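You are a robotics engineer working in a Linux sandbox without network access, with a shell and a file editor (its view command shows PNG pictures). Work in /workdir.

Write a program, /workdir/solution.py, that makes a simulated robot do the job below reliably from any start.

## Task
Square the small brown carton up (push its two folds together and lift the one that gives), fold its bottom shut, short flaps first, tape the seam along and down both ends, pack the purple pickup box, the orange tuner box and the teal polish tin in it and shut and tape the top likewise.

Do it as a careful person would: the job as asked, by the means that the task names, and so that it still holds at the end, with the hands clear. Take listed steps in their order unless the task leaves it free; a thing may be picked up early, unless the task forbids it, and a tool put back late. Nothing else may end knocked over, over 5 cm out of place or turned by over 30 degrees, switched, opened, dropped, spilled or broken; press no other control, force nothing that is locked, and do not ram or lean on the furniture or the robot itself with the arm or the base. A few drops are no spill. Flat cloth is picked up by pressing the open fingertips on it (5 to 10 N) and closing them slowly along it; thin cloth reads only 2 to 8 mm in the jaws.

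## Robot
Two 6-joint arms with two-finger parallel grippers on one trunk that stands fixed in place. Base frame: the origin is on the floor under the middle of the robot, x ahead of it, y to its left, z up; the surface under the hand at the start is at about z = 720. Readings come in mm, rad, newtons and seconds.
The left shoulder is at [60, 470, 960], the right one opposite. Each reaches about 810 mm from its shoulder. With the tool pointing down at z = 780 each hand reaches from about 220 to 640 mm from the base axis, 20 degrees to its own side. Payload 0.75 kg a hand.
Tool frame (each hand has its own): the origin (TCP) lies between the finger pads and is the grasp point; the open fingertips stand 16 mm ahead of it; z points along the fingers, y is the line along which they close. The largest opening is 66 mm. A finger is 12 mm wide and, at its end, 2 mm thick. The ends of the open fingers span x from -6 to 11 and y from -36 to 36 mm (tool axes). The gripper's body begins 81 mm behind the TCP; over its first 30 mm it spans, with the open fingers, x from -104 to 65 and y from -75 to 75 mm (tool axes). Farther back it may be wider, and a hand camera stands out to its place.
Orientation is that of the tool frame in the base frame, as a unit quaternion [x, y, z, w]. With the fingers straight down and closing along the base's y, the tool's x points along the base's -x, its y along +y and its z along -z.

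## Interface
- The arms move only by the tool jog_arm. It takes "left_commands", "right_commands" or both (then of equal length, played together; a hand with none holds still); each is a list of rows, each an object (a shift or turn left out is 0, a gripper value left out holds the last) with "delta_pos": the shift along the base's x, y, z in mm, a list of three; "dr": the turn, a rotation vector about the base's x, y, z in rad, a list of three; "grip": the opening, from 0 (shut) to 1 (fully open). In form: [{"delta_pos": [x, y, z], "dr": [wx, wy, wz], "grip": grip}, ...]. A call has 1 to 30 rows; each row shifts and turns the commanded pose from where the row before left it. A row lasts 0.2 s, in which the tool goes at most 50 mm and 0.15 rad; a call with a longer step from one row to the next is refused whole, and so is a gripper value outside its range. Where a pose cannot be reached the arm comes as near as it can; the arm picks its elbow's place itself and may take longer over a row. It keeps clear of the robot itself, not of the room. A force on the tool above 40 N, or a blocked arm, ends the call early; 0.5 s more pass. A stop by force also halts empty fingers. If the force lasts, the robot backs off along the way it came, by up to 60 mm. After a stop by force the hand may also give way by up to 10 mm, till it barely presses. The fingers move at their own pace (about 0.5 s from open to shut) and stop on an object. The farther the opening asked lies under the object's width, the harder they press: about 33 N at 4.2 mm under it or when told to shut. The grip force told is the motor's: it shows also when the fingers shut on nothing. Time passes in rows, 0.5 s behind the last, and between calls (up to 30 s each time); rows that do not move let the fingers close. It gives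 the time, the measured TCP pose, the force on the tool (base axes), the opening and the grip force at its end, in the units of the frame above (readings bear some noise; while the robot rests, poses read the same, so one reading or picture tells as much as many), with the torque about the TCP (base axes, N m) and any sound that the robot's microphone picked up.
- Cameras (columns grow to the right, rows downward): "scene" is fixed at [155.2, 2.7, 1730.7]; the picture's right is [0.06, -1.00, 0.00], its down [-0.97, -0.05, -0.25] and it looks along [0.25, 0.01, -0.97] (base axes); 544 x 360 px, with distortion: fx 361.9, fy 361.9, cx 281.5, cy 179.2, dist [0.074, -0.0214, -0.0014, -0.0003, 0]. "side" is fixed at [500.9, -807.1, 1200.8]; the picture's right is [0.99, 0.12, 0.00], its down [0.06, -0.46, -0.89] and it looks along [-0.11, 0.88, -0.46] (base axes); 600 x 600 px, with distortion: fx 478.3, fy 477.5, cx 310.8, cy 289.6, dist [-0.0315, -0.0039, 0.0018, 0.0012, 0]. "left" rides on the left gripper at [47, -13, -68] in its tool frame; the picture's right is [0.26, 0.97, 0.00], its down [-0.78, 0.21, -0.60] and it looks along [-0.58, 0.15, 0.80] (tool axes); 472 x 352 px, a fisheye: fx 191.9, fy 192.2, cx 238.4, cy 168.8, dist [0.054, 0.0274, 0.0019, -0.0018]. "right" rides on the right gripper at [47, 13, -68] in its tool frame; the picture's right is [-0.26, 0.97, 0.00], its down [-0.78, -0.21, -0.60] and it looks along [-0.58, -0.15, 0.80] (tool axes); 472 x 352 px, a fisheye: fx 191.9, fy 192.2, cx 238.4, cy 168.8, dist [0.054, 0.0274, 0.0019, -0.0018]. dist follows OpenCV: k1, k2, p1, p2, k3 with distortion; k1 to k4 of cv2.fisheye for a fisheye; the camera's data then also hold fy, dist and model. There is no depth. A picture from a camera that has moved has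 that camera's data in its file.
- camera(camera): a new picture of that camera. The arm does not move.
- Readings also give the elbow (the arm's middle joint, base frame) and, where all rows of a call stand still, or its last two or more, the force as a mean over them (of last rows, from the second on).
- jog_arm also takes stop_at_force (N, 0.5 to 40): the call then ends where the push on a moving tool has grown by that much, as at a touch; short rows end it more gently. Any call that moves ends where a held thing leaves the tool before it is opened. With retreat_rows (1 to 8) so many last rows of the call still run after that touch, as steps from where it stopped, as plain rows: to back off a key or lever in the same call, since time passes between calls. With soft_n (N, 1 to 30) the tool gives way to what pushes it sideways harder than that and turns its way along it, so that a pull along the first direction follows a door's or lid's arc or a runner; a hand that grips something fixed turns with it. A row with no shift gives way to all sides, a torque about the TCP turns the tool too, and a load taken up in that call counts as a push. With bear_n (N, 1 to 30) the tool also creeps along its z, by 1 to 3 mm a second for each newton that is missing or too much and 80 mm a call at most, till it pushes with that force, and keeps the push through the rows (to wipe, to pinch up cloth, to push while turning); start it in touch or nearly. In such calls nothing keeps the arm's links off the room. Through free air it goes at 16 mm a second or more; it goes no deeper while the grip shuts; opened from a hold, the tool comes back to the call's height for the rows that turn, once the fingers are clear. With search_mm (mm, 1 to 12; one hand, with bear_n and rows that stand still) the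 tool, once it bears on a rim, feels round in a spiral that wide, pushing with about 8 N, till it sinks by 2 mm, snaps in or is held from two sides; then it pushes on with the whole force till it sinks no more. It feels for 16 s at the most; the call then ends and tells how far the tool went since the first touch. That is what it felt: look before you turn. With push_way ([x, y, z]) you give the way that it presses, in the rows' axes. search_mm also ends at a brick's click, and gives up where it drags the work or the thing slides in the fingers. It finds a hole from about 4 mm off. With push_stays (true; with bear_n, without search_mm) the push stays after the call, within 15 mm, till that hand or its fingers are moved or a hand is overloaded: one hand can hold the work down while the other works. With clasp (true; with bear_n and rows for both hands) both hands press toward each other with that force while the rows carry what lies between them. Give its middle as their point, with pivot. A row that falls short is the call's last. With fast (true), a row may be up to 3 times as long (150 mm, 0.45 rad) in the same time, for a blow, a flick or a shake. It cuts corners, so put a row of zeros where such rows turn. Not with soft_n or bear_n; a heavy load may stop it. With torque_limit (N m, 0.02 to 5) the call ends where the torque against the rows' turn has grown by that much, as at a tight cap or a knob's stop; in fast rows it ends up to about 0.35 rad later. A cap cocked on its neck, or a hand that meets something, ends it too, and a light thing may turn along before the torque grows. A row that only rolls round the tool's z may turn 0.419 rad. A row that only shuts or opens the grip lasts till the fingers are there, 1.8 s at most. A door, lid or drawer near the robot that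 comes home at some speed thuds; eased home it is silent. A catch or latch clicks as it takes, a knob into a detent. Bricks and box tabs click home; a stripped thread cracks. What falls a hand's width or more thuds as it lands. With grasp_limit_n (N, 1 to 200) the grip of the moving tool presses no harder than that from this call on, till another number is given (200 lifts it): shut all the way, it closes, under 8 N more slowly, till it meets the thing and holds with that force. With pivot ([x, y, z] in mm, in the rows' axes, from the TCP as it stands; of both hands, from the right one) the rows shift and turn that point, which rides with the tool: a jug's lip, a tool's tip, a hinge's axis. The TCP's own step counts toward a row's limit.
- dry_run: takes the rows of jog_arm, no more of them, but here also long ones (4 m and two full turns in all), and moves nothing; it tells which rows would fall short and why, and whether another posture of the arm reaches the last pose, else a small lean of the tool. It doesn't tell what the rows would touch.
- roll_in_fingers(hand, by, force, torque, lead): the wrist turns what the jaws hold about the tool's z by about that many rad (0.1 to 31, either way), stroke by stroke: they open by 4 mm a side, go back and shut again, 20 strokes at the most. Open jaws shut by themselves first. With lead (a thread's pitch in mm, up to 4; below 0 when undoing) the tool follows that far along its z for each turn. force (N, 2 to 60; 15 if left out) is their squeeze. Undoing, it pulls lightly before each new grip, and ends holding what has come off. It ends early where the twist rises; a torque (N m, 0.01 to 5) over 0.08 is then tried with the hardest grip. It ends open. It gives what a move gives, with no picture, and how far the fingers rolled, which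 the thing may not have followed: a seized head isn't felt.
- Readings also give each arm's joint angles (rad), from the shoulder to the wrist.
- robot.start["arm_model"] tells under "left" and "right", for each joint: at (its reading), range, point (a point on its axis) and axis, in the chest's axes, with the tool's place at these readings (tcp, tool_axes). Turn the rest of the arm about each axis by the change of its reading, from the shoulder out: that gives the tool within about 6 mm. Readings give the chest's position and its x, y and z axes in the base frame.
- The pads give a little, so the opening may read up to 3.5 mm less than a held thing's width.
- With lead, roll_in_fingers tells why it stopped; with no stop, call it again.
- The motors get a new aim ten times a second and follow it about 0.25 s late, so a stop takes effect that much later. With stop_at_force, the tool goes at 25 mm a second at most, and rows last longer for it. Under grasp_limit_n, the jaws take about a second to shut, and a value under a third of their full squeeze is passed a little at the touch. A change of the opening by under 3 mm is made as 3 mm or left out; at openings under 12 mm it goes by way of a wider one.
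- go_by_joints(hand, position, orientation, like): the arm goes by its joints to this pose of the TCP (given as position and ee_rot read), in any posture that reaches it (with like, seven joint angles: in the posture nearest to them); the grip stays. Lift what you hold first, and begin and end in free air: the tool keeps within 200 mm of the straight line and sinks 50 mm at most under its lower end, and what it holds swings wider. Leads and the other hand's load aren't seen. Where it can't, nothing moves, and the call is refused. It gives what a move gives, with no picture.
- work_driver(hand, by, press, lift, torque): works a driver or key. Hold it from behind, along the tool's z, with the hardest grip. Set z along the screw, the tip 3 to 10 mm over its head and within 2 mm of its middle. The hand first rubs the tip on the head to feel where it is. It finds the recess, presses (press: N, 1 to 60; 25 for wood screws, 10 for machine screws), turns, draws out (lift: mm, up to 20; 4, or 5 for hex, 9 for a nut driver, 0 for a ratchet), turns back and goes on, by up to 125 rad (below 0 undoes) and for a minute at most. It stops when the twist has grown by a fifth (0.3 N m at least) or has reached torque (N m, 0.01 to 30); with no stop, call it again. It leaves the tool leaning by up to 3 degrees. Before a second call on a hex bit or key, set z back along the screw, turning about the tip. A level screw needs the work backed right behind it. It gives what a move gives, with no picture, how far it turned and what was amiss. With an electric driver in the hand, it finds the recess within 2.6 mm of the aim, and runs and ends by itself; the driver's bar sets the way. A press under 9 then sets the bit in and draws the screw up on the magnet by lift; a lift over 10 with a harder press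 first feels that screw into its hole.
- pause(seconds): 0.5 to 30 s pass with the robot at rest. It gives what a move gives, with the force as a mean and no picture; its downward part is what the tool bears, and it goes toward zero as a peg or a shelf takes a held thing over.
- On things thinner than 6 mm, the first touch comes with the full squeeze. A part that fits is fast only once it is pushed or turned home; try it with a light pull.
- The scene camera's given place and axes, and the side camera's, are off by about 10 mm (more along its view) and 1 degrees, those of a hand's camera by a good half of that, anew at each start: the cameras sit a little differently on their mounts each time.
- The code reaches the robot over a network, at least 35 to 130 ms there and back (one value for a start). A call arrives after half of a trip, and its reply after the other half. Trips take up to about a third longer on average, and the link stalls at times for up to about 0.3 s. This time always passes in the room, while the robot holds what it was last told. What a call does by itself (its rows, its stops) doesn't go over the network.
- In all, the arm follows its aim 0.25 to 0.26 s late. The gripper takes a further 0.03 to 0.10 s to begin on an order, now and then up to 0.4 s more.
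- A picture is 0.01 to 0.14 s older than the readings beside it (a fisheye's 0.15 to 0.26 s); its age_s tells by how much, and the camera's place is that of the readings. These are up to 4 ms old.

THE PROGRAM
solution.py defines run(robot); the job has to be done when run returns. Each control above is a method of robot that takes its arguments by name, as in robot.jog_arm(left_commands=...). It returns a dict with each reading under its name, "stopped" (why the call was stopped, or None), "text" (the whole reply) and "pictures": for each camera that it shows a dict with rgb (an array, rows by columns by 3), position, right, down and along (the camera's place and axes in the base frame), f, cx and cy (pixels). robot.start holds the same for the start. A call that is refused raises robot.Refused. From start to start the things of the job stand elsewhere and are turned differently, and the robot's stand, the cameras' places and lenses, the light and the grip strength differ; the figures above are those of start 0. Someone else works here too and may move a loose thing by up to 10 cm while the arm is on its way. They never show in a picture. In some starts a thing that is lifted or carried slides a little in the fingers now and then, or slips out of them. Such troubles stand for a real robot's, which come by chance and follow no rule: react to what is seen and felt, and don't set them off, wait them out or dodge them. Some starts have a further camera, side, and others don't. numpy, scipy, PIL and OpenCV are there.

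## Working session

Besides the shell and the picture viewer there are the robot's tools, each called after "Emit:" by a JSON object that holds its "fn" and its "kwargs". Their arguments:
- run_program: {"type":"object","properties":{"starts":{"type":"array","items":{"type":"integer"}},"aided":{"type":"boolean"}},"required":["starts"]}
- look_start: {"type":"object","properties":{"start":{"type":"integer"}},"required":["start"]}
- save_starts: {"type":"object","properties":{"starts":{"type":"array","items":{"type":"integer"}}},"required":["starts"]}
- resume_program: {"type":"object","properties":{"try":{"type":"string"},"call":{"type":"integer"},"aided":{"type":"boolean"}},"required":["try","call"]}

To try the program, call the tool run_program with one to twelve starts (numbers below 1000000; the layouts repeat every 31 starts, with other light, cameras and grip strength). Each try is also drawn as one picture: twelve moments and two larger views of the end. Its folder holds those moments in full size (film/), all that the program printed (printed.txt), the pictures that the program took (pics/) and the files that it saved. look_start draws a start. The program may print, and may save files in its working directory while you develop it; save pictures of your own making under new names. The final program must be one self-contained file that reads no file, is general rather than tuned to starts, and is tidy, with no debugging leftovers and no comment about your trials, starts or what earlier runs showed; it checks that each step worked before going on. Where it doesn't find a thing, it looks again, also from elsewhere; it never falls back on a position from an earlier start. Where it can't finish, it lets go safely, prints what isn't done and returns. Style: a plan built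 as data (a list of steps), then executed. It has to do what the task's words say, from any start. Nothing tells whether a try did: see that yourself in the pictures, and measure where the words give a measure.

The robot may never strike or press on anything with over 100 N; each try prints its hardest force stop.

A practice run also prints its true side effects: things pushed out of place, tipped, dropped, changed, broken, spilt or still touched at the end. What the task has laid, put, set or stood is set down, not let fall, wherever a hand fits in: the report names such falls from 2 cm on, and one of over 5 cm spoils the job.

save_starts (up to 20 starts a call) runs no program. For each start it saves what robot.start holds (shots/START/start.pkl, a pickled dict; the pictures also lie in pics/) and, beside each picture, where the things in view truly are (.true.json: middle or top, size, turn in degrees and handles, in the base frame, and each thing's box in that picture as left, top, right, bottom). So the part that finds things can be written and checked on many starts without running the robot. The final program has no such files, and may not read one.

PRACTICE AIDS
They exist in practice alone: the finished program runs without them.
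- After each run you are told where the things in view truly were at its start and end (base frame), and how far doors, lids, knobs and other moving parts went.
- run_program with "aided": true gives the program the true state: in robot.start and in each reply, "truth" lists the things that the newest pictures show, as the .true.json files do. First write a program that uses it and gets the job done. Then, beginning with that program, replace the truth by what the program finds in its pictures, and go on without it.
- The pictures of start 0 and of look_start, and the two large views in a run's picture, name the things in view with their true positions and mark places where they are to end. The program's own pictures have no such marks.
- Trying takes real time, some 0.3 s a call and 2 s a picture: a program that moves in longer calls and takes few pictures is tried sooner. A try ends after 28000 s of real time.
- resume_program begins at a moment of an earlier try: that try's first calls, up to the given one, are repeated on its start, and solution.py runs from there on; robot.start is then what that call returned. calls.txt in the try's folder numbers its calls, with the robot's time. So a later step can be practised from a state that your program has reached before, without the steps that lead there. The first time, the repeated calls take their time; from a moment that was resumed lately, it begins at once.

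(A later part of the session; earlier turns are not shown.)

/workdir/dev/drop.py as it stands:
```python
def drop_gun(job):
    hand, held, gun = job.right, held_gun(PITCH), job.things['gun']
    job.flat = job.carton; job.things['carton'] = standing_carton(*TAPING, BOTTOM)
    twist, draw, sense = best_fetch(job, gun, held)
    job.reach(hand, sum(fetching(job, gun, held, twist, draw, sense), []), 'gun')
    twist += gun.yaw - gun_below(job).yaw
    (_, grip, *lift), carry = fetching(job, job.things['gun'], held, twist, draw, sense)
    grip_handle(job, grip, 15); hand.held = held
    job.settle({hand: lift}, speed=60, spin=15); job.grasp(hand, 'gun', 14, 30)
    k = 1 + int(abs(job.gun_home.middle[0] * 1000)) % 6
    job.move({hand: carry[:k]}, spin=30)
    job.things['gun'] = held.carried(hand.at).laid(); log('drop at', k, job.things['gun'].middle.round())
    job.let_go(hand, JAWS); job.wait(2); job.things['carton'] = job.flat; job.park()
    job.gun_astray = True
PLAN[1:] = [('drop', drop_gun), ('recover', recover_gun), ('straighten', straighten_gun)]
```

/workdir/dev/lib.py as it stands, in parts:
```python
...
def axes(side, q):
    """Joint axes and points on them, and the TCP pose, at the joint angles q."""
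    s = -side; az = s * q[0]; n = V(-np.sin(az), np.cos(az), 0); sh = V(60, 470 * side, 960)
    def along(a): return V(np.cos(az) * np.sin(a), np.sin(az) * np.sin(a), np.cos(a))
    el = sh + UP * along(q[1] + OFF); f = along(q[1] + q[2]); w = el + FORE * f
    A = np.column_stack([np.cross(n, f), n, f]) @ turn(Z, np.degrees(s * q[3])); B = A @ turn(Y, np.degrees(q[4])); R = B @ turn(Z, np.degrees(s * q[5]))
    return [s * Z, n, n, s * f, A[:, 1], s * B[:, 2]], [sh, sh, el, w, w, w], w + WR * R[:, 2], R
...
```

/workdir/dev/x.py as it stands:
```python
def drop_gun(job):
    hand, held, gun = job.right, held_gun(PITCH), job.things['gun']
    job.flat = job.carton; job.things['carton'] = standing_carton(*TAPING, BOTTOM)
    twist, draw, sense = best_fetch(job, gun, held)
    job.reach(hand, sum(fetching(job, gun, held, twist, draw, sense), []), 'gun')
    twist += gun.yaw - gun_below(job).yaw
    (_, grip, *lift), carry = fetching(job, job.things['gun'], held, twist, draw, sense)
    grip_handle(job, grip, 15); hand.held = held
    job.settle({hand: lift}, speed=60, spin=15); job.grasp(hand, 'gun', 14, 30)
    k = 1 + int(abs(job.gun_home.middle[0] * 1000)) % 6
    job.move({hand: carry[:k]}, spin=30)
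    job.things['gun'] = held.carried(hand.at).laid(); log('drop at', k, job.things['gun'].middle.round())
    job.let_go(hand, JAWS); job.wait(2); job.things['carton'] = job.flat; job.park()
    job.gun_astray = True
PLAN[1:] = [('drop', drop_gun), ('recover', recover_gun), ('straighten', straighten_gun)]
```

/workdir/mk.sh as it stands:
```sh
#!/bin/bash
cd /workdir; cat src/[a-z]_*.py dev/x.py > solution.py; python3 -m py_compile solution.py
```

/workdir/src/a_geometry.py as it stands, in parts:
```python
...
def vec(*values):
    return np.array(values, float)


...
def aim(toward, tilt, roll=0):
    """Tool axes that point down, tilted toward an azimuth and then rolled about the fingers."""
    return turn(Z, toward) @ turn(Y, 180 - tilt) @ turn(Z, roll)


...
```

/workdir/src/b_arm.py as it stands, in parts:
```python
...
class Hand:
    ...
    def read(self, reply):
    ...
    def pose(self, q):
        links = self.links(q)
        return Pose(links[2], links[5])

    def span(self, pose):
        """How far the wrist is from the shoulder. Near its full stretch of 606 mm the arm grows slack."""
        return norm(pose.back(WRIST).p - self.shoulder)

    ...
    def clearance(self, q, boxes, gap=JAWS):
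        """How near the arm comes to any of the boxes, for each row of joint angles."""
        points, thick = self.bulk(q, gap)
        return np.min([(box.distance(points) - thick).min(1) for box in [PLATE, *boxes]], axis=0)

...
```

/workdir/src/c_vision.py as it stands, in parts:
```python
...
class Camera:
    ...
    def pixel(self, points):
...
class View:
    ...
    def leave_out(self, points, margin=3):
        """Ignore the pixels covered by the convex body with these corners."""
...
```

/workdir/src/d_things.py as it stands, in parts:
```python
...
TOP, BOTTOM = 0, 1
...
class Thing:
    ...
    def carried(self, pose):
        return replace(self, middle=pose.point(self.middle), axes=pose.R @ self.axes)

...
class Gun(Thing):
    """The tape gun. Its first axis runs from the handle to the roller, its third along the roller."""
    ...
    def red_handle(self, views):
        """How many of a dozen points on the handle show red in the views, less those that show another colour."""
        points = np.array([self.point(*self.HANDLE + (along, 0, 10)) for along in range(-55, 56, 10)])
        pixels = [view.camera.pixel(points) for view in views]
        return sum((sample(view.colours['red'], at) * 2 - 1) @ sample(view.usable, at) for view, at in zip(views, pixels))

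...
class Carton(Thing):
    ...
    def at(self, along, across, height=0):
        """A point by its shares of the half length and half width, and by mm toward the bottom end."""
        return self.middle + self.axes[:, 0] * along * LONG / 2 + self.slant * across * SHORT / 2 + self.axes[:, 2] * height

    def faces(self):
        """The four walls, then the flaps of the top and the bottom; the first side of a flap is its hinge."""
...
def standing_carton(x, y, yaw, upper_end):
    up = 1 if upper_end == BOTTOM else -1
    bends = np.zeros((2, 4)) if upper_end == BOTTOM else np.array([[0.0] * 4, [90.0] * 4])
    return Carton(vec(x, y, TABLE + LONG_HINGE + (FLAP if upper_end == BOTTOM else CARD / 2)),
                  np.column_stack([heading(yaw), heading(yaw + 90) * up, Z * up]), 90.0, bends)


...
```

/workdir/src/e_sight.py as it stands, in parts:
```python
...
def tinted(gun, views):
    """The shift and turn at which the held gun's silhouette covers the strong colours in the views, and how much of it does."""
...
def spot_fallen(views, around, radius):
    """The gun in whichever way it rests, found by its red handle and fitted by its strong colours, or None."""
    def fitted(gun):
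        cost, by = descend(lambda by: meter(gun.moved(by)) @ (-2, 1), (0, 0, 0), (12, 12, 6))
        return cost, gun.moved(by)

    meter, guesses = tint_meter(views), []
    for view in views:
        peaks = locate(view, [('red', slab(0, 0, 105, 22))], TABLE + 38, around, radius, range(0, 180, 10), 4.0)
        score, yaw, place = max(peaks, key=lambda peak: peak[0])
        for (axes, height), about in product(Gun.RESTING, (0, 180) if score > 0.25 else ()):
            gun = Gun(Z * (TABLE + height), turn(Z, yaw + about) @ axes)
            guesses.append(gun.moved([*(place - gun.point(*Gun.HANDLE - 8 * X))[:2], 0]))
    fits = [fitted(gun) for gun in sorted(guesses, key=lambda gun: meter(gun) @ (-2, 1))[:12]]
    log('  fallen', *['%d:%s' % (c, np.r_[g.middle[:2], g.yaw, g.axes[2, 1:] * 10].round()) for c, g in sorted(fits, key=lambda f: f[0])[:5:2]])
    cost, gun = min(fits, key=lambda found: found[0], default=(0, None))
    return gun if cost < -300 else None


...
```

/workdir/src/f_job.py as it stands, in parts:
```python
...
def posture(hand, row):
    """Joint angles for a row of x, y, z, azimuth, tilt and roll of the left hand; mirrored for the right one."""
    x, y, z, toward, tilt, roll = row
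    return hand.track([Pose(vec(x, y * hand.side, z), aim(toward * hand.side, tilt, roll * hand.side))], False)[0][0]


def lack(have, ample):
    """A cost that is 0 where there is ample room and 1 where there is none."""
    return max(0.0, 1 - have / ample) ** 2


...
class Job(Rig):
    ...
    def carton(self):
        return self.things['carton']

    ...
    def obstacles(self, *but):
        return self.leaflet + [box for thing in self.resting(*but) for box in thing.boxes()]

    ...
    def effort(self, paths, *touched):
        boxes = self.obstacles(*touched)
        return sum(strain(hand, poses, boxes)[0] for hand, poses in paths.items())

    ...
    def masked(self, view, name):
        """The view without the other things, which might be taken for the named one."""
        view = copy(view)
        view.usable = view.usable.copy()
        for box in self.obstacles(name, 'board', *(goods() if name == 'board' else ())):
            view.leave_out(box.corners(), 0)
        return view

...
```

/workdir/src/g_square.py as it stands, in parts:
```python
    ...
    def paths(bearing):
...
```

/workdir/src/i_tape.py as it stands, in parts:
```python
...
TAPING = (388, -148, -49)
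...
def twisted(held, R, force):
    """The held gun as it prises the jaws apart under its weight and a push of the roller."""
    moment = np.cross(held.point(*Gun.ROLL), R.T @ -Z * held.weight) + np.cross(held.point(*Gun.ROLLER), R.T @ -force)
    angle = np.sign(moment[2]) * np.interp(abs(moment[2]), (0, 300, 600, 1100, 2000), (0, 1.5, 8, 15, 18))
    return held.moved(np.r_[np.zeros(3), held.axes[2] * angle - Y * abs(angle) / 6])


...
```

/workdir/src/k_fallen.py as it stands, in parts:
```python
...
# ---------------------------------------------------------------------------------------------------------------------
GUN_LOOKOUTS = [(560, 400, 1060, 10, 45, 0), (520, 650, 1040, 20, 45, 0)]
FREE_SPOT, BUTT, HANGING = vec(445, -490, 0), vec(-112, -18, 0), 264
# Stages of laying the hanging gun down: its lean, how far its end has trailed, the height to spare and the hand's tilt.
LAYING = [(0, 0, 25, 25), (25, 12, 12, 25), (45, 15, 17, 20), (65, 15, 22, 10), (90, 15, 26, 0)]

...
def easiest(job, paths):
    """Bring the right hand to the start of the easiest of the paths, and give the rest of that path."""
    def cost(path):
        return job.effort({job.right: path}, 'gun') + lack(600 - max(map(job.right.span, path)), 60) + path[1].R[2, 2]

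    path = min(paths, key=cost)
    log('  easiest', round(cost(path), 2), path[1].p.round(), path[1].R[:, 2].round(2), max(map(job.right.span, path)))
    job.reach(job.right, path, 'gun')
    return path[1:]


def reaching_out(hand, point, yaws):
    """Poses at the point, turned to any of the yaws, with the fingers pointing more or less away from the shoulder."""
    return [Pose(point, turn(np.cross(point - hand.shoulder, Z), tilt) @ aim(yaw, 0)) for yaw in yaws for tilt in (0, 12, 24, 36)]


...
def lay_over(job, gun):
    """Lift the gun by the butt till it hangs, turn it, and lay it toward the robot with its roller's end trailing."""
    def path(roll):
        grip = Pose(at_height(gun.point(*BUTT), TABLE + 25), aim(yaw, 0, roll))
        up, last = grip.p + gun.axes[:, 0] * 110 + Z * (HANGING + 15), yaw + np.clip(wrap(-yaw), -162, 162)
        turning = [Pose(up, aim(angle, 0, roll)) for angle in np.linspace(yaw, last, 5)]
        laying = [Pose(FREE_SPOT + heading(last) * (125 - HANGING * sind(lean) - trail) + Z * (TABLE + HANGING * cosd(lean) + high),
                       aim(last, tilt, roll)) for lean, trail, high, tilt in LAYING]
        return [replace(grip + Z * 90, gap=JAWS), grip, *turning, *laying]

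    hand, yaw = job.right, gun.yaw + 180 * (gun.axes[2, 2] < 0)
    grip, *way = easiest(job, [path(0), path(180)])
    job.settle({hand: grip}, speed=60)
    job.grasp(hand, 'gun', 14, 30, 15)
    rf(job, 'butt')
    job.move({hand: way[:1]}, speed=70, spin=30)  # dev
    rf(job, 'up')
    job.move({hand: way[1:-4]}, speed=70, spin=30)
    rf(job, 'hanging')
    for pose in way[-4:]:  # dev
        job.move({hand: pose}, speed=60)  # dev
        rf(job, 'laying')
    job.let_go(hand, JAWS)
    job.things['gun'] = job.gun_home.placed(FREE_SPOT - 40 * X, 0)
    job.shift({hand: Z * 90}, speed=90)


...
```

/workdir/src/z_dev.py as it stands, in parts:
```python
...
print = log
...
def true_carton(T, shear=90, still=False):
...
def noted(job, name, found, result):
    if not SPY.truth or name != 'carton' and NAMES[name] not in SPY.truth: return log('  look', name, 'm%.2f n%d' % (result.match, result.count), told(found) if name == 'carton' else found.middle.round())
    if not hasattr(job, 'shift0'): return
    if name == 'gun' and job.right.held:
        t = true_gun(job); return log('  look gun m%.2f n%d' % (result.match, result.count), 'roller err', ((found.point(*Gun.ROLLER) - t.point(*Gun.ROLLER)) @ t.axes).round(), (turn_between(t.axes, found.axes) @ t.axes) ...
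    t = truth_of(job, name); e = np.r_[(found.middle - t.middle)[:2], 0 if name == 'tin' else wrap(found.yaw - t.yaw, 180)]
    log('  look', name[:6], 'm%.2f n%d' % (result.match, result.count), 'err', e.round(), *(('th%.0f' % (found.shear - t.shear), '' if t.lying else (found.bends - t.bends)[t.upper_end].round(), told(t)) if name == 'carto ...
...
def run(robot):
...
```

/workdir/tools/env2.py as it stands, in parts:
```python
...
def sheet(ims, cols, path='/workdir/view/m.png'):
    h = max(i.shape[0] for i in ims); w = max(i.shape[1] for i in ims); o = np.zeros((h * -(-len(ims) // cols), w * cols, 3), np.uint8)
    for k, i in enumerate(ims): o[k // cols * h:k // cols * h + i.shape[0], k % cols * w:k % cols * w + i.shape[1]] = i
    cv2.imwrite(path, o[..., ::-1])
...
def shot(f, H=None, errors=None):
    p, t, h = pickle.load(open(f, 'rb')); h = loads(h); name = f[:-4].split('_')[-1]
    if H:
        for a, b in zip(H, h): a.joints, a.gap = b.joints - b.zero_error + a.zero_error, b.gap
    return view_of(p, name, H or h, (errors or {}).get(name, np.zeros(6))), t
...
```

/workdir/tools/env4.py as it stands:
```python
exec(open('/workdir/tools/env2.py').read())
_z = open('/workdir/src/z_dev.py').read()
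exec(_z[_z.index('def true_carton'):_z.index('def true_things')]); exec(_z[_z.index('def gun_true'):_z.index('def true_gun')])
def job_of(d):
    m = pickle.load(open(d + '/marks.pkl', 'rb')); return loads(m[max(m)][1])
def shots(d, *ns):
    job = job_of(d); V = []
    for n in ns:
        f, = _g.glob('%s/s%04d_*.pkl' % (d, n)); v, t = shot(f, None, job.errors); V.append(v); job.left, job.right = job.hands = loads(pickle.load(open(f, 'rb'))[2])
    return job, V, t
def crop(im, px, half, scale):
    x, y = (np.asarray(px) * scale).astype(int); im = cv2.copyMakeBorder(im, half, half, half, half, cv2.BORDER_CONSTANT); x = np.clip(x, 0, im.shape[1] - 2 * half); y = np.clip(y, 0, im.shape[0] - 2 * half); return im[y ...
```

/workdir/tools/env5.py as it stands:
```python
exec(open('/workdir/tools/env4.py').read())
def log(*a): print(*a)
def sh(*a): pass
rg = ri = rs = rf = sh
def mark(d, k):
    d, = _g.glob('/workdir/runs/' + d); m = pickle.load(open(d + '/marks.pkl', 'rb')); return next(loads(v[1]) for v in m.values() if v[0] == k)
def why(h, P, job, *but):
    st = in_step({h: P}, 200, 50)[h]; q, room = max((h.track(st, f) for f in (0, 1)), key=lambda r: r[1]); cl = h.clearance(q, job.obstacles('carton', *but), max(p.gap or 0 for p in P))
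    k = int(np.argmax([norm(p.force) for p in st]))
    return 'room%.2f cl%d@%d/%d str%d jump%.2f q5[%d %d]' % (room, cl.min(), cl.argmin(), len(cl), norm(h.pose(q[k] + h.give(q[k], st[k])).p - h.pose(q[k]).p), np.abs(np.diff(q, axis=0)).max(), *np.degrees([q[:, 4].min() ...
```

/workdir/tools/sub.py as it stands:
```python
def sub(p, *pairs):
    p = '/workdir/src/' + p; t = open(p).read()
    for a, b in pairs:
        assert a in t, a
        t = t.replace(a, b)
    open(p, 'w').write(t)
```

Emit:
{"fn": "run_program", "kwargs": {"starts": [80,83,85,88,89], "aided": true}}

```text
start 80: the program ran to its end; ended at 173 s after 90 calls; force stops 0; side effects: none; picture: runs/089_start80/film.png
truly, at the start (base frame, mm): small brown carton middle [448.0, -109.0, 722.0], turned -104.0 degrees; purple pickup box middle [551.0, 174.0, 749.0], turned -96.0 degrees; small brown carton inside top [405.0, -98.0, 793.0], turned -104.0 degrees; orange tuner box middle [457.0, 189.0, 751.0], turned -103.0 degrees; teal polish tin middle [363.0, 205.0, 754.0], turned -99.0 degrees; small brown carton back bottom flap middle [330.0, -223.0, 731.0], turned to 0.0 degrees (shut 90.0, open 0.0); small brown carton front bottom flap middle [364.0, -88.0, 722.0], turned to 0.0 degrees (shut 90.0, open 0.0); order board middle [457.0, 189.0, 724.0], turned -99.0 degrees; small brown carton left bottom flap middle [377.0, -55.0, 728.0], turned to 0.0 degrees (shut 90.0, open 0.0); small brown carton right bottom flap middle [325.0, -258.0, 724.0], turned to -0.0 degrees (shut 90.0, open 0.0); small brown carton back wall middle [413.0, -245.0, 731.0], turned to 178.0 degrees (shut 90.0, open 0.0); small brown carton left wall middle [457.0, -75.0, 728.0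], turned to 2.0 degrees (shut 90.0, open 0.0); small brown carton back top flap middle [497.0, -266.0, 731.0], turned to 0.0 degrees (shut 90.0, open 0.0); small brown carton front top flap middle [532.0, -130.0, 722.0], turned to 0.0 degrees (shut 90.0, open 0.0); small brown carton left top flap middle [536.0, -95.0, 728.0], turned to 0.0 degrees (shut 90.0, open 0.0)
truly, at the end (base frame, mm): small brown carton middle [446.0, -105.0, 725.0], turned -104.0 degrees; purple pickup box middle [551.0, 174.0, 749.0], turned -96.0 degrees; small brown carton inside top [403.0, -96.0, 797.0], turned -104.0 degrees; orange tuner box middle [457.0, 189.0, 751.0], turned -103.0 degrees; teal polish tin middle [363.0, 205.0, 754.0], turned -99.0 degrees; red tape gun middle [396.0, -392.0, 748.0], turned 10.0 degrees; blue flannel middle [780.0, -601.0, 737.0], its own corners [[750.0, -528.0, 721.0], [706.0, -629.0, 722.0], [803.0, -697.0, 727.0], [854.0, -521.0, 723.0]], 30% lying open
truly, parts that move: small brown carton back bottom flap turns from 90 (shut) to 0 (open) degrees: 0 at the start, 0 to 0.1 on the way, 0.1 at the end; small brown carton front bottom flap turns from 90 (shut) to 0 (open) degrees: 0 at the start, 0 to 0 on the way, 0 at the end; small brown carton left bottom flap turns from 90 (shut) to 0 (open) degrees: 0 at the start, 0 to 0 on the way, 0 at the end; small brown carton right bottom flap turns from 90 (shut) to 0 (open) degrees: -0 at the start, -0 to 0.1 on the way, 0.1 at the end; small brown carton back wall turns from 90 (shut) to 0 (open) degrees: 178 at the start, 178 to 178 on the way, 178 at the end; small brown carton left wall turns from 90 (shut) to 0 (open) degrees: 2 at the start, 2 to 2 on the way, 2 at the end; small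 brown carton back top flap turns from 90 (shut) to 0 (open) degrees: 0 at the start, 0 to 0.4 on the way, 0.4 at the end; small brown carton front top flap turns from 90 (shut) to 0 (open) degrees: 0 at the start, -0.1 to 0 on the way, -0.1 at the end

start 83: the program ran to its end; ended at 190 s after 96 calls; force stops 1, the hardest at 41 N; side effects: tape gun is still touched; picture: runs/089_start83/film.png
truly, at the start (base frame, mm): purple pickup box middle [401.0, 253.0, 749.0], turned 5.0 degrees; small brown carton inside top [440.0, -164.0, 793.0], turned -87.0 degrees; orange tuner box middle [404.0, 158.0, 751.0], turned -2.0 degrees; teal polish tin middle [406.0, 63.0, 754.0], turned 2.0 degrees; order board middle [404.0, 158.0, 724.0], turned 2.0 degrees; small brown carton left bottom flap middle [400.0, -131.0, 728.0], turned to 0.0 degrees (shut 90.0, open 0.0); small brown carton front bottom flap middle [398.0, -166.0, 722.0], turned to 0.0 degrees (shut 90.0, open 0.0); small brown carton back bottom flap middle [405.0, -306.0, 731.0], turned to 0.0 degrees (shut 90.0, open 0.0); small brown carton left wall middle [482.0, -126.0, 728.0], turned to 2.0 degrees (shut 90.0, open 0.0); small brown carton right bottom flap middle [411.0, -341.0, 724.0], turned to -0.0 degrees (shut 90.0, open 0.0); small brown carton back wall middle [491.0, -301.0, 731.0], turned to 178.0 degrees (shut 90.0, open 0.0); small brown carton left top flap middle [565.0, -122.0, 728.0], turned to 0.0 degrees (shut 90.0, open 0.0); small brown carton right wall middle [493.0, -337.0, 724.0], turned to 2.0 degrees (shut 90.0, open 0.0); small brown carton front top flap middle [570.0, -157.0, 722.0], turned to 0.0 degrees (shut 90.0, open 0.0); small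 brown carton back top flap middle [578.0, -297.0, 731.0], turned to 0.0 degrees (shut 90.0, open 0.0)
truly, at the end (base frame, mm): purple pickup box middle [401.0, 253.0, 749.0], turned 5.0 degrees; small brown carton inside top [429.0, -147.0, 794.0], turned -83.0 degrees; orange tuner box middle [404.0, 158.0, 751.0], turned -2.0 degrees; teal polish tin middle [406.0, 63.0, 754.0], turned 2.0 degrees; red tape gun middle [649.0, -404.0, 748.0], turned -78.0 degrees; blue flannel middle [780.0, -602.0, 737.0], its own corners [[749.0, -530.0, 721.0], [706.0, -628.0, 722.0], [802.0, -697.0, 726.0], [854.0, -521.0, 723.0]], 30% lying open; small brown carton right top flap middle [575.0, -306.0, 724.0], turned to -0.1 degrees (shut 90.0, open 0.0); small brown carton back top flap middle [575.0, -271.0, 730.0], turned to 0.5 degrees (shut 90.0, open 0.0); small brown carton right wall middle [493.0, -316.0, 724.0], turned to 2.0 degrees (shut 90.0, open 0.0); small brown carton back wall middle [489.0, -281.0, 731.0], turned to 178.0 degrees (shut 90.0, open 0.0); small brown carton right bottom flap middle [411.0, -325.0, 724.0], turned to 0.0 degrees (shut 90.0, open 0.0); small brown carton back bottom flap middle [403.0, -291.0, 731.0], turned to 0.1 degrees (shut 90.0, open 0.0); carton leaflet middle [827.0, -132.0, 853.0], turned -94.0 degrees; small brown carton front top flap middle [559.0, -132.0, 722.0], turned to 0.0 degrees (shut 90.0, open 0.0); small brown carton left top flap middle [551.0, -97.0, 728.0], turned to 0.1 degrees (shut 90.0, open 0.0)
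truly, parts that move: small brown carton left bottom flap turns from 90 (shut) to 0 (open) degrees: 0 at the start, 0 to 0 on the way, 0 at the end; small brown carton front bottom flap turns from 90 (shut) to 0 (open) degrees: 0 at the start, 0 to 0 on the way, -0 at the end; small brown carton back bottom flap turns from 90 (shut) to 0 (open) degrees: 0 at the start, 0 to 0.1 on the way, 0.1 at the end; small brown carton left wall turns from 90 (shut) to 0 (open) degrees: 2 at the start, 2 to 2 on the way, 2 at the end; small brown carton right bottom flap turns from 90 (shut) to 0 (open) degrees: -0 at the start, -0 to -0 on the way, 0 at the end; small brown carton back wall turns from 90 (shut) to 0 (open) degrees: 178 at the start, 178 to 178 on the way, 178 at the end; small brown carton left top flap turns from 90 (shut) to 0 (open) degrees: 0 at the start, 0 to 0.1 on the way, 0.1 at the end; small brown carton right wall turns from 90 (shut) to 0 (open) degrees: 2 at the start, 2 to 2 on the way, 2 at the end

start 85: the program ran to its end; ended at 274 s after 153 calls; force stops 0; side effects: none; picture: runs/089_start85/film.png
truly, at the start (base frame, mm): small brown carton middle [413.0, -207.0, 722.0], turned -103.0 degrees; purple pickup box middle [481.0, 12.0, 749.0], turned -161.0 degrees; small brown carton inside top [370.0, -198.0, 793.0], turned -103.0 degrees; orange tuner box middle [454.0, 103.0, 751.0], turned -168.0 degrees; teal polish tin middle [427.0, 194.0, 754.0], turned -164.0 degrees; small brown carton back wall middle [382.0, -344.0, 731.0], turned to 178.0 degrees (shut 90.0, open 0.0); small brown carton left wall middle [421.0, -173.0, 728.0], turned to 2.0 degrees (shut 90.0, open 0.0); small brown carton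 front bottom flap middle [329.0, -188.0, 722.0], turned to 0.0 degrees (shut 90.0, open 0.0); small brown carton left bottom flap middle [340.0, -155.0, 728.0], turned to 0.0 degrees (shut 90.0, open 0.0); small brown carton back bottom flap middle [298.0, -325.0, 731.0], turned to 0.0 degrees (shut 90.0, open 0.0); small brown carton left top flap middle [501.0, -191.0, 728.0], turned to 0.0 degrees (shut 90.0, open 0.0); small brown carton front top flap middle [497.0, -226.0, 722.0], turned to 0.0 degrees (shut 90.0, open 0.0); small brown carton back top flap middle [467.0, -363.0, 731.0], turned to 0.0 degrees (shut 90.0, open 0.0); order board middle [454.0, 103.0, 724.0], turned -164.0 degrees; red tape gun middle [371.0, -564.0, 749.0], turned 21.0 degrees
truly, at the end (base frame, mm): small brown carton middle [392.0, -172.0, 722.0], turned -89.0 degrees; purple pickup box middle [481.0, 12.0, 749.0], turned -161.0 degrees; small brown carton inside top [347.0, -173.0, 794.0], turned -89.0 degrees; orange tuner box middle [454.0, 103.0, 751.0], turned -168.0 degrees; teal polish tin middle [427.0, 194.0, 754.0], turned -164.0 degrees; red tape gun middle [587.0, -602.0, 753.0], turned -37.0 degrees; small brown carton right top flap middle [479.0, -345.0, 724.0], turned to 0.4 degrees (shut 90.0, open 0.0); small brown carton back top flap middle [482.0, -310.0, 731.0], turned to -0.3 degrees (shut 90.0, open 0.0); small brown carton back wall middle [396.0, -312.0, 731.0], turned to 178.0 degrees (shut 90.0, open 0.0); blue flannel middle [681.0, -682.0, 729.0], its own corners [[645.0, -620.0, 721.0], [599.0, -705.0, 721.0], [720.0, -762.0, 724.0], [750.0, -590.0, 725.0]], 27% lying open; small brown carton back bottom flap middle [309.0, -314.0, 730.0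], turned to 0.6 degrees (shut 90.0, open 0.0); small brown carton front top flap middle [478.0, -170.0, 722.0], turned to 0.2 degrees (shut 90.0, open 0.0); small brown carton left top flap middle [473.0, -135.0, 728.0], turned to 0.2 degrees (shut 90.0, open 0.0)
truly, parts that move: small brown carton back wall turns from 90 (shut) to 0 (open) degrees: 178 at the start, 178 to 178 on the way, 178 at the end; small brown carton left wall turns from 90 (shut) to 0 (open) degrees: 2 at the start, 2 to 2 on the way, 2 at the end; small brown carton front bottom flap turns from 90 (shut) to 0 (open) degrees: 0 at the start, 0 to 0.2 on the way, 0.2 at the end; small brown carton left bottom flap turns from 90 (shut) to 0 (open) degrees: 0 at the start, 0 to 0.2 on the way, 0.2 at the end; small brown carton back bottom flap turns from 90 (shut) to 0 (open) degrees: 0 at the start, 0 to 0.6 on the way, 0.6 at the end; small brown carton left top flap turns from 90 (shut) to 0 (open) degrees: 0 at the start, 0 to 0.2 on the way, 0.2 at the end; small brown carton front top flap turns from 90 (shut) to 0 (open) degrees: 0 at the start, 0 to 0.2 on the way, 0.2 at the end; small brown carton back top flap turns from 90 (shut) to 0 (open) degrees: 0 at the start, -0.3 to 0 on the way, -0.3 at the end

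start 88: the program ran to its end; ended at 176 s after 90 calls; force stops 0; side effects: none; picture: runs/089_start88/film.png
truly, at the start (base frame, mm): small brown carton middle [327.0, -172.0, 722.0], turned -69.0 degrees; purple pickup box middle [476.0, 259.0, 749.0], turned -19.0 degrees; small brown carton inside top [285.0, -188.0, 793.0], turned -69.0 degrees; orange tuner box middle [440.0, 171.0, 751.0], turned -26.0 degrees; teal polish tin middle [404.0, 83.0, 754.0], turned -22.0 degrees; order board middle [440.0, 171.0, 724.0], turned -22.0 degrees; small brown carton back wall middle [377.0, -302.0, 731.0], turned to 178.0 degrees (shut 90.0, open 0.0); small brown carton back bottom flap middle [296.0, -333.0, 731.0], turned to 0.0 degrees (shut 90.0, open 0.0); small brown carton left wall middle [315.0, -139.0, 728.0], turned to 2.0 degrees (shut 90.0, open 0.0); small brown carton back top flap middle [458.0, -271.0, 731.0], turned to 0.0 degrees (shut 90.0, open 0.0); small brown carton left top flap middle [392.0, -109.0, 728.0], turned to 0.0 degrees (shut 90.0, open 0.0); small brown carton front bottom flap middle [246.0, -203.0, 722.0], turned to 0.0 degrees (shut 90.0, open 0.0); small brown carton left bottom flap middle [238.0, -168.0, 728.0], turned to 0.0 degrees (shut 90.0, open 0.0); small brown carton front top flap middle [408.0, -141.0, 722.0], turned to 0.0 degrees (shut 90.0, open 0.0); small brown carton right top flap middle [467.0, -306.0, 724.0], turned to -0.0 degrees (shut 90.0, open 0.0); red tape gun middle [347.0, -520.0, 749.0], turned 7.0 degrees
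truly, at the end (base frame, mm): small brown carton middle [327.0, -171.0, 725.0], turned -69.0 degrees; purple pickup box middle [476.0, 259.0, 749.0], turned -19.0 degrees; small brown carton inside top [286.0, -189.0, 797.0], turned -69.0 degrees; orange tuner box middle [440.0, 171.0, 751.0], turned -26.0 degrees; teal polish tin middle [404.0, 83.0, 754.0], turned -22.0 degrees; blue flannel middle [680.0, -601.0, 737.0], its own corners [[650.0, -528.0, 721.0], [606.0, -628.0, 722.0], [703.0, -697.0, 727.0], [754.0, -521.0, 723.0]], 30% lying open; red tape gun middle [309.0, -406.0, 755.0], turned 46.0 degrees
truly, parts that move: small brown carton back wall turns from 90 (shut) to 0 (open) degrees: 178 at the start, 178 to 178 on the way, 178 at the end; small brown carton back bottom flap turns from 90 (shut) to 0 (open) degrees: 0 at the start, 0 to 0.4 on the way, 0.4 at the end; small brown carton left wall turns from 90 (shut) to 0 (open) degrees: 2 at the start, 2 to 2 on the way, 2 at the end; small brown carton back top flap turns from 90 (shut) to 0 (open) degrees: 0 at the start, 0 to 0.1 on the way, 0.1 at the end; small brown carton left top flap turns from 90 (shut) to 0 (open) degrees: 0 at the start, 0 to 0 on the way, 0 at the end; small brown carton front bottom flap turns from 90 (shut) to 0 (open) degrees: 0 at the start, 0 to 0 on the way, 0 at the end; small brown carton left bottom flap turns from 90 (shut) to 0 (open) degrees: 0 at the start, 0 to 0 on the way, 0 at the end; small brown carton front top flap turns from 90 (shut) to 0 (open) degrees: 0 at the start, 0 to 0 on the way, -0 at the end

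start 89: the program ran to its end; ended at 299 s after 156 calls; force stops 0; side effects: none; picture: runs/089_start89/film.png
truly, at the start (base frame, mm): small brown carton middle [401.0, -125.0, 722.0], turned -102.0 degrees; purple pickup box middle [515.0, 130.0, 749.0], turned 154.0 degrees; small brown carton inside top [357.0, -116.0, 793.0], turned -102.0 degrees; orange tuner box middle [561.0, 213.0, 751.0], turned 147.0 degrees; teal polish tin middle [607.0, 296.0, 754.0], turned 151.0 degrees; small brown carton left bottom flap middle [327.0, -74.0, 728.0], turned to 0.0 degrees (shut 90.0, open 0.0); small brown carton front bottom flap middle [316.0, -108.0, 722.0], turned to 0.0 degrees (shut 90.0, open 0.0); small brown carton left wall middle [408.0, -91.0, 728.0], turned to 2.0 degrees (shut 90.0, open 0.0); small brown carton back bottom flap middle [288.0, -245.0, 731.0], turned to 0.0 degrees (shut 90.0, open 0.0); small brown carton back wall middle [373.0, -262.0, 731.0], turned to 178.0 degrees (shut 90.0, open 0.0); small brown carton right bottom flap middle [285.0, -280.0, 724.0], turned to -0.0 degrees (shut 90.0, open 0.0); small brown carton left top flap middle [489.0, -107.0, 728.0], turned to 0.0 degrees (shut 90.0, open 0.0); small brown carton front top flap middle [486.0, -142.0, 722.0], turned to 0.0 degrees (shut 90.0, open 0.0); small brown carton back top flap middle [458.0, -279.0, 731.0], turned to 0.0 degrees (shut 90.0, open 0.0); order board middle [561.0, 213.0, 724.0], turned 151.0 degrees
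truly, at the end (base frame, mm): small brown carton middle [401.0, -125.0, 722.0], turned -102.0 degrees; purple pickup box middle [515.0, 130.0, 749.0], turned 154.0 degrees; small brown carton inside top [357.0, -116.0, 793.0], turned -102.0 degrees; orange tuner box middle [561.0, 213.0, 751.0], turned 147.0 degrees; teal polish tin middle [607.0, 296.0, 754.0], turned 151.0 degrees; red tape gun middle [470.0, -504.0, 749.0], turned 16.0 degrees
truly, parts that move: small brown carton left bottom flap turns from 90 (shut) to 0 (open) degrees: 0 at the start, 0 to 0 on the way, 0 at the end; small brown carton front bottom flap turns from 90 (shut) to 0 (open) degrees: 0 at the start, 0 to 0 on the way, 0 at the end; small brown carton left wall turns from 90 (shut) to 0 (open) degrees: 2 at the start, 2 to 2 on the way, 2 at the end; small brown carton back bottom flap turns from 90 (shut) to 0 (open) degrees: 0 at the start, 0 to 0 on the way, 0 at the end; small brown carton back wall turns from 90 (shut) to 0 (open) degrees: 178 at the start, 178 to 178 on the way, 178 at the end; small brown carton right bottom flap turns from 90 (shut) to 0 (open) degrees: -0 at the start, -0 to -0 on the way, -0 at the end; small brown carton left top flap turns from 90 (shut) to 0 (open) degrees: 0 at the start, 0 to 0 on the way, 0 at the end; small brown carton front top flap turns from 90 (shut) to 0 (open) degrees: 0 at the start, 0 to 0 on the way, 0 at the end
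```

```bash
cd /workdir; for s in 80 83 85 88 89; do echo "#$s"; sed -n '/== 2/,$p' runs/089_start$s/log.txt | grep "found\|FAIL\|TROU\|!\|end\|hanging" | cut -c1-135 | head -12; done
```

```text
#80
85 FAILED Trouble('the gun is not to be seen') [('find_fallen_gun', 2553)] 
#83
85 found [624 -380 -72 0 -10] T [628 -387 749 -71 180] H [614 -293 749] 
91  ! stopped in row 4 (right hand): the force on the tool passed its limit at 41 N (the readings are from after the 
91 FAILED Trouble('stopped in row 4 (right hand): the force on the tool passed its limit at 41 N (the readings are from after the stop)
#85
86 found [339 -545 -36 0 10] T [336 -553 749 -36 0] H [250 -513 749] 
104 found [401 -569 -4 0 10] T [400 -578 749 -4 0] H [306 -588 749] 
122 found [454 -579 30 0 10] T [455 -587 749 29 0] H [382 -648 749] 
140 found [446 -489 28 0 10] T [446 -497 749 27 0] H [371 -555 749] 
147 hanging p[570 -491 996] e[0 -1 -13] f[-4 1 -4] o22 T [599 -479 876 -18 87] H [594 -494 969] 
148  ! stopped in row 3 (right hand): the held thing left the tool; the commanded pose is now the measured one 
148 FAILED Trouble('stopped in row 3 (right hand): the held thing left the tool; the commanded pose is now the measured one') [('lay_ov
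#88
85 FAILED Trouble('the gun is not to be seen') [('find_fallen_gun', 2553)] 
#89
85 found [440 -439 -3 0 -10] T [430 -444 747 -6 174] H [339 -417 741] 
103 found [448 -481 -3 0 -10] T [433 -488 747 -5 176] H [342 -463 741] 
111 hanging p[568 -460 996] e[2 -2 -13] f[-4 1 -5] o22 T [586 -441 872 14 74] H [566 -465 962] 
128 found [410 -475 16 0 10] T [396 -486 749 14 0] H [309 -525 749] 
156 == end t298 cpu32 
```

```bash
cd /workdir; sed -n '/== 2/,$p' runs/089_start83/log.txt | cut -c1-150 | head -4; sed -n '/== 2/,$p' runs/089_start85/log.txt | grep -v "fallen\|found" | cut -c1-130 | head -14; grep fallen runs/089_start8[08]/log.txt; cat > /tmp/t.py <<'E'
exec(open('/workdir/tools/env5.py').read())
ims=[]
for s in (80,88,83):
    d='/workdir/runs/089_start%d'%s; job=job_of(d); fs=[f for f in sorted(_g.glob(d+'/s*.pkl')) if 70<int(os.path.basename(f)[1:5])<=85]
    V=[]
    for f in fs: v,t=shot(f,None,job.errors); V.append(v)
    g=vec(*t['red tape gun']['centre']); print(g, t['red tape gun']['tilt'], t['red tape gun']['yaw'])
    spot_fallen(V, vec(540,-500,0), 380)
    for v in V:
        m=job.masked(v,'gun'); ims.append(crop((v.rgb*(0.45+0.55*m.usable[...,None])).astype(np.uint8),v.camera.pixel(g),100,1))
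    if s==83:
        for f in sorted(_g.glob(d+'/s*.pkl'))[-4:]:
            v,t=shot(f,None,job.errors); ims.append(crop(v.rgb,v.camera.pixel(vec(650,-500,750)),100,1))
sheet(ims,4)
E
python3 /tmp/t.py
```

```text
76 == 2 recover t162
85  fallen -1413:[624 -380 -72 0 -10] -616:[558 -330 -70 10 0] -502:[543 -216 122 0 10]
85 found [624 -380 -72 0 -10] T [628 -387 749 -71 180] H [614 -293 749] 
85  easiest -0.3 [711 -495 747] [0.4 0 -0.9] 570.7
77 == 2 recover t159
86  easiest -1.0 [424 -662 747] [0 0 -1] 489.6
91 hauling p[422 -663 748] e[-2 -1 1] f[2 -1 0] o14 T [294 -629 757 -2 11] H [200 -644 752] 
92 hauled p[530 -614 749] e[0 -7 2] f[-6 0 6] o14 T [401 -578 756 -3 11] H [307 -591 750] 
104  easiest -1.0 [534 -626 747] [0 0 -1] 523.8
109 hauling p[536 -624 747] e[2 1 0] f[1 0 0] o16 T [403 -643 752 22 4] H [322 -694 749] 
110 hauled p[579 -548 745] e[1 -2 -2] f[-6 -1 0] o14 T [455 -587 749 29 0] H [382 -648 749] 
122  easiest -1.0 [393 -635 747] [0 0 -1] 379.8
127 hauling p[391 -635 746] e[-3 0 -1] f[2 -2 1] o22 T [454 -585 749 27 0] H [379 -643 749] 
128 hauled p[383 -546 747] e[-2 -1 0] f[3 -1 0] o22 T [446 -496 750 27 1] H [371 -555 751] 
140  easiest -1.0 [356 -559 745] [0 0 -1] 484.2
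145 butt p[354 -559 745] e[-2 0 0] f[2 -1 0] o22 T [446 -496 749 26 0] H [370 -553 749] 
146 up p[453 -509 1017] e[1 -2 -7] f[-4 0 -5] o22 T [450 -493 894 -150 95] H [467 -503 987] 
147 hanging p[570 -491 996] e[0 -1 -13] f[-4 1 -4] o22 T [599 -479 876 -18 87] H [594 -494 969] 
runs/089_start80/log.txt:85  fallen 83:[392 -394 9 0 -10] 138:[399 -309 41 10 0] 334:[362 -311 28 0 10]
runs/089_start80/log.txt:85 FAILED Trouble('the gun is not to be seen') [('find_fallen_gun', 2553)] 
runs/089_start88/log.txt:85  fallen -190:[318 -404 37 0 -10] 36:[301 -368 50 10 0] 498:[111 -535 -146 -9 0]
runs/089_start88/log.txt:85 FAILED Trouble('the gun is not to be seen') [('find_fallen_gun', 2553)] 
[ 396. -392.  748.] 174 10.0
  fallen 46:[ 392. -391.    9.    0.  -10.] 654:[ 205. -376. -176.    0.  -10.] 1160:[ 214. -373.  175.   -9.    0.]
[ 309. -406.  755.] 174 46.0
  fallen -878:[ 316. -403.   40.    0.  -10.] 494:[ 112. -540. -143.   -9.    0.] 588:[ 158. -505. -128.    0.  -10.]
[ 628. -387.  749.] 180 -71.0
  fallen -1648:[ 624. -381.  -72.    0.  -10.] 370:[ 603. -372.  -99.   10.    0.] 771:[ 609. -195.  104.    0.  -10.]
```

View /workdir/view/m.png

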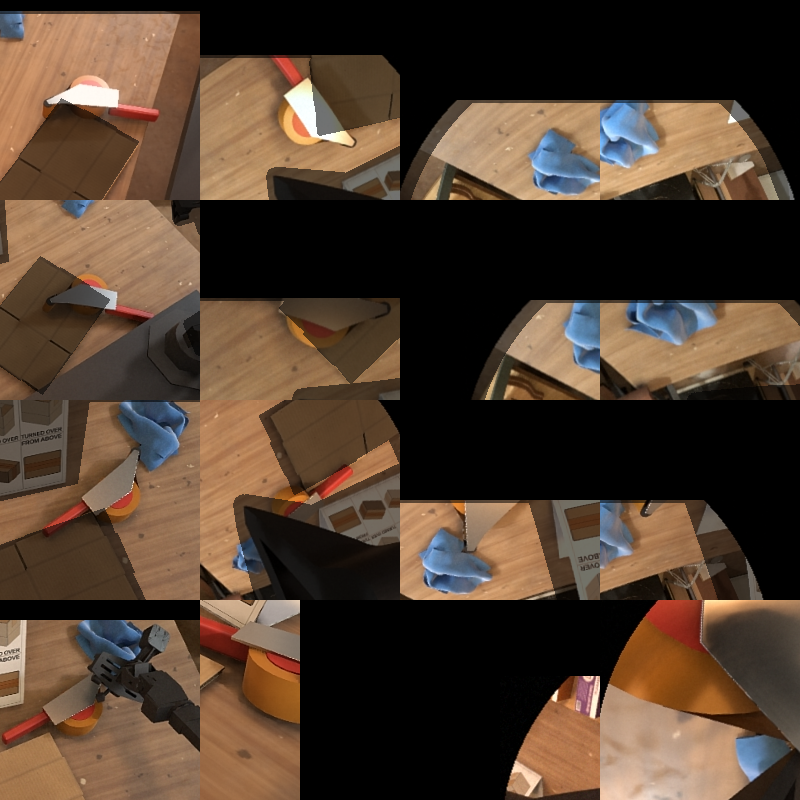

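```bash
cd /workdir; python3 - <<'E'
exec(open('/workdir/tools/sub.py').read())
sub('k_fallen.py',
("[(560, 400, 1060, 10, 45, 0), (520, 650, 1040, 20, 45, 0)]","[(480, 650, 1060, 0, 20, 0), (480, 400, 1060, 0, 20, 0), (280, 400, 1060, 0, 8, 0)]"),
("(45, 15, 17, 20), (65, 15, 22, 10), (90, 15, 26, 0)]","(45, 15, 19, 20), (65, 15, 27, 10), (90, 15, 35, 0)]"),
("(0, 0, 25, 25), (25, 12, 12, 25)","(0, 0, 32, 25), (25, 12, 14, 25)"),
("TABLE + 25), aim(yaw, 0, roll))","TABLE + (27 if upset else 35)), aim(yaw, 0, roll))"),
("    hand, yaw = job.right, gun.yaw + 180 * (gun.axes[2, 2] < 0)\n","    hand, upset = job.right, gun.axes[2, 2] < 0\n    yaw = gun.yaw + 180 * upset\n"),
("""    def cost(path):
        return job.effort({job.right: path}, 'gun') + lack(600 - max(map(job.right.span, path)), 60) + path[1].R[2, 2]

    path = min(paths, key=cost)
    log('  easiest', round(cost(path), 2), path[1].p.round(), path[1].R[:, 2].round(2), max(map(job.right.span, path)))
""","""    costs = [job.effort({job.right: path}, 'gun') + lack(600 - max(map(job.right.span, path)), 60) + k / 50
             for k, path in enumerate(paths)]
    path = paths[int(np.argmin(costs))]
    log('  easiest', round(min(costs), 2), path[1].p.round(), path[1].R[:, 2].round(2), max(map(job.right.span, path)))
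"""),
("the easiest of the paths, and give the rest of that path.","the easiest of the paths, or of the first among equals. Gives the rest of it."),
("for yaw in yaws for tilt in (0, 12, 24, 36)]","for tilt in (0, 12, 24, 36) for yaw in yaws]"))
sub('e_sight.py',
("""    fits = [fitted(gun) for gun in sorted(guesses, key=lambda gun: meter(gun) @ (-2, 1))[:12]]
""","""    fits = [fitted(gun) for gun in sorted(guesses, key=lambda gun: meter(gun) @ (-2, 1))[:14]]
"""),
("""    cost, gun = min(fits, key=lambda found: found[0], default=(0, None))
    return gun if cost < -300 else None
""","""    _, gun = min(fits, key=lambda found: found[0], default=(0, None))
    return gun if gun and gun.red_handle(views) > 5 else None
"""))
E
cat > /tmp/t.py <<'E'
exec(open('/workdir/tools/env5.py').read())
job=mark('087_start85',1); job.things['carton']=standing_carton(*TAPING,BOTTOM); h=job.right
for r in GUN_LOOKOUTS: q=posture(h,r); print(np.degrees(q).round(), round(h.span(h.pose(q))), h.clearance(q[None],job.obstacles()))
# the held gun's fit, with and without the plate
d='/workdir/runs/084_start70'; L=[l for l in open(d+'/log.txt') if 'look gun' in l]
for s in (68,70,72,74,76):
    d='/workdir/runs/084_start%d'%s; L=open(d+'/log.txt').read().split('\n')
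    for i,l in enumerate(L):
        if 'look gun' in l and 'roller' in l and 'look carton' in L[i-1]:
            n=int(l.split()[0]); job,V,t=shots(d,n-1,n); h=job.right; job.things['carton']=true_carton(t,still=True); V[1].leave_out(job.carton.faces()[:4].reshape(-1,3),2)
            g=twisted(h.held,h.at.R,np.zeros(3)).carried(h.at); a=tinted(g,V); P=Gun.SIDE_PLATE; Gun.SIDE_PLATE=P*0+(0,0,-900); b=tinted(g,V); Gun.SIDE_PLATE=P
            print(s,n,a[0],round(a[1],2),b[0],round(b[1],2),l[l.index('roller'):])
E
python3 /tmp/t.py
```

```text
[-27.   7.  84.   9.  72. -29.] 489 [266.1]
[11. -0. 93. -4. 68. 12.] 460 [140.4]
[ 20. -29. 118.  -3.  84.  20.] 361 [166.5]
68 345 [ 9.   0.   2.  -3.8  0.8] 0.77 [ 9.   0.   1.  -4.4  1.1] 0.74 roller err [-1 -1 3] [-1 -1 0]
68 858 [12.   1.   2.  -5.   1.1] 0.76 [12.   2.   1.  -5.6  1.5] 0.75 roller err [-2 -2 1] [1 0 0]
70 303 [ 6.   0.   0.  -0.6 -1.1] 0.74 [ 6.   0.  -3.  -1.9 -1.1] 0.72 roller err [-1 2 -2] [0 1 2]
70 830 [ 7.5  0.   2.  -1.9 -0.8] 0.77 [ 7.5  1.   4.  -1.2 -0.8] 0.74 roller err [0 1 -5] [0 2 2]
72 326 [12.  -1.   3.   5.  -0.8] 0.8 [12.  -1.   3.   5.  -0.8] 0.8 roller err [0 2 2] [-2 1 1]
72 858 [12.  -2.   3.  -2.5 -1.5] 0.84 [12.  -2.   3.  -2.5 -1.5] 0.84 roller err [1 5 -2] [2 2 2]
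74 302 [ 3.  -2.  -2.  -1.9 -0.4] 0.87 [ 3.  -2.  -2.  -1.9  0. ] 0.87 roller err [-1 0 3] [0 0 0]
74 427 [ 6.  -1.  -3.  -2.5 -0.8] 0.87 [ 6.  -2.  -2.  -2.5 -0.4] 0.86 roller err [-1 -2 3] [1 -1 0]
74 952 [12.  -1.   2.  -5.  -0.8] 0.87 [12.  -1.   2.  -5.  -0.8] 0.87 roller err [0 -1 3] [0 0 0]
76 348 [10.5 -1.  -1.  -4.4 -1.1] 0.79 [10.5  0.  -2.  -5.  -0.8] 0.79 roller err [-1 3 0] [-1 0 2]
76 852 [ 4.5 -4.  -3.  -1.2  0. ] 0.82 [ 4.5 -4.  -3.  -1.2  0. ] 0.82 roller err [0 5 -2] [0 2 2]
```

```bash
cd /workdir; echo "RETRY=1; ATTEMPTS=4" > dev/x.py; ./mk.sh; python3 tools/undef.py | grep -v "unused local\|SPY" | head -5; cat tools/first.sh
```

```text
never used: ['RETRY', 'os', 'run']
members never used: ['persistent_id', 'persistent_load']
#!/bin/bash
# for each start of the newest run (or run $1): the last step reached and the first troubles
cd /workdir; N=${1:-$(ls runs | tail -1 | cut -d_ -f1)}
for R in runs/${N}_*; do echo "# $R: $(grep -E '^[0-9]+ == ' $R/log.txt | tail -1 | cut -c1-90)"; grep -E -m${M:-4} -B${B:-0} "TROUBLE|REFUSED|thud|Traceback|^[0-9]+ (letting|[a-z ]+: )" $R/log.txt | grep -v "^--" | cut -c1-${W:-200}; done
```

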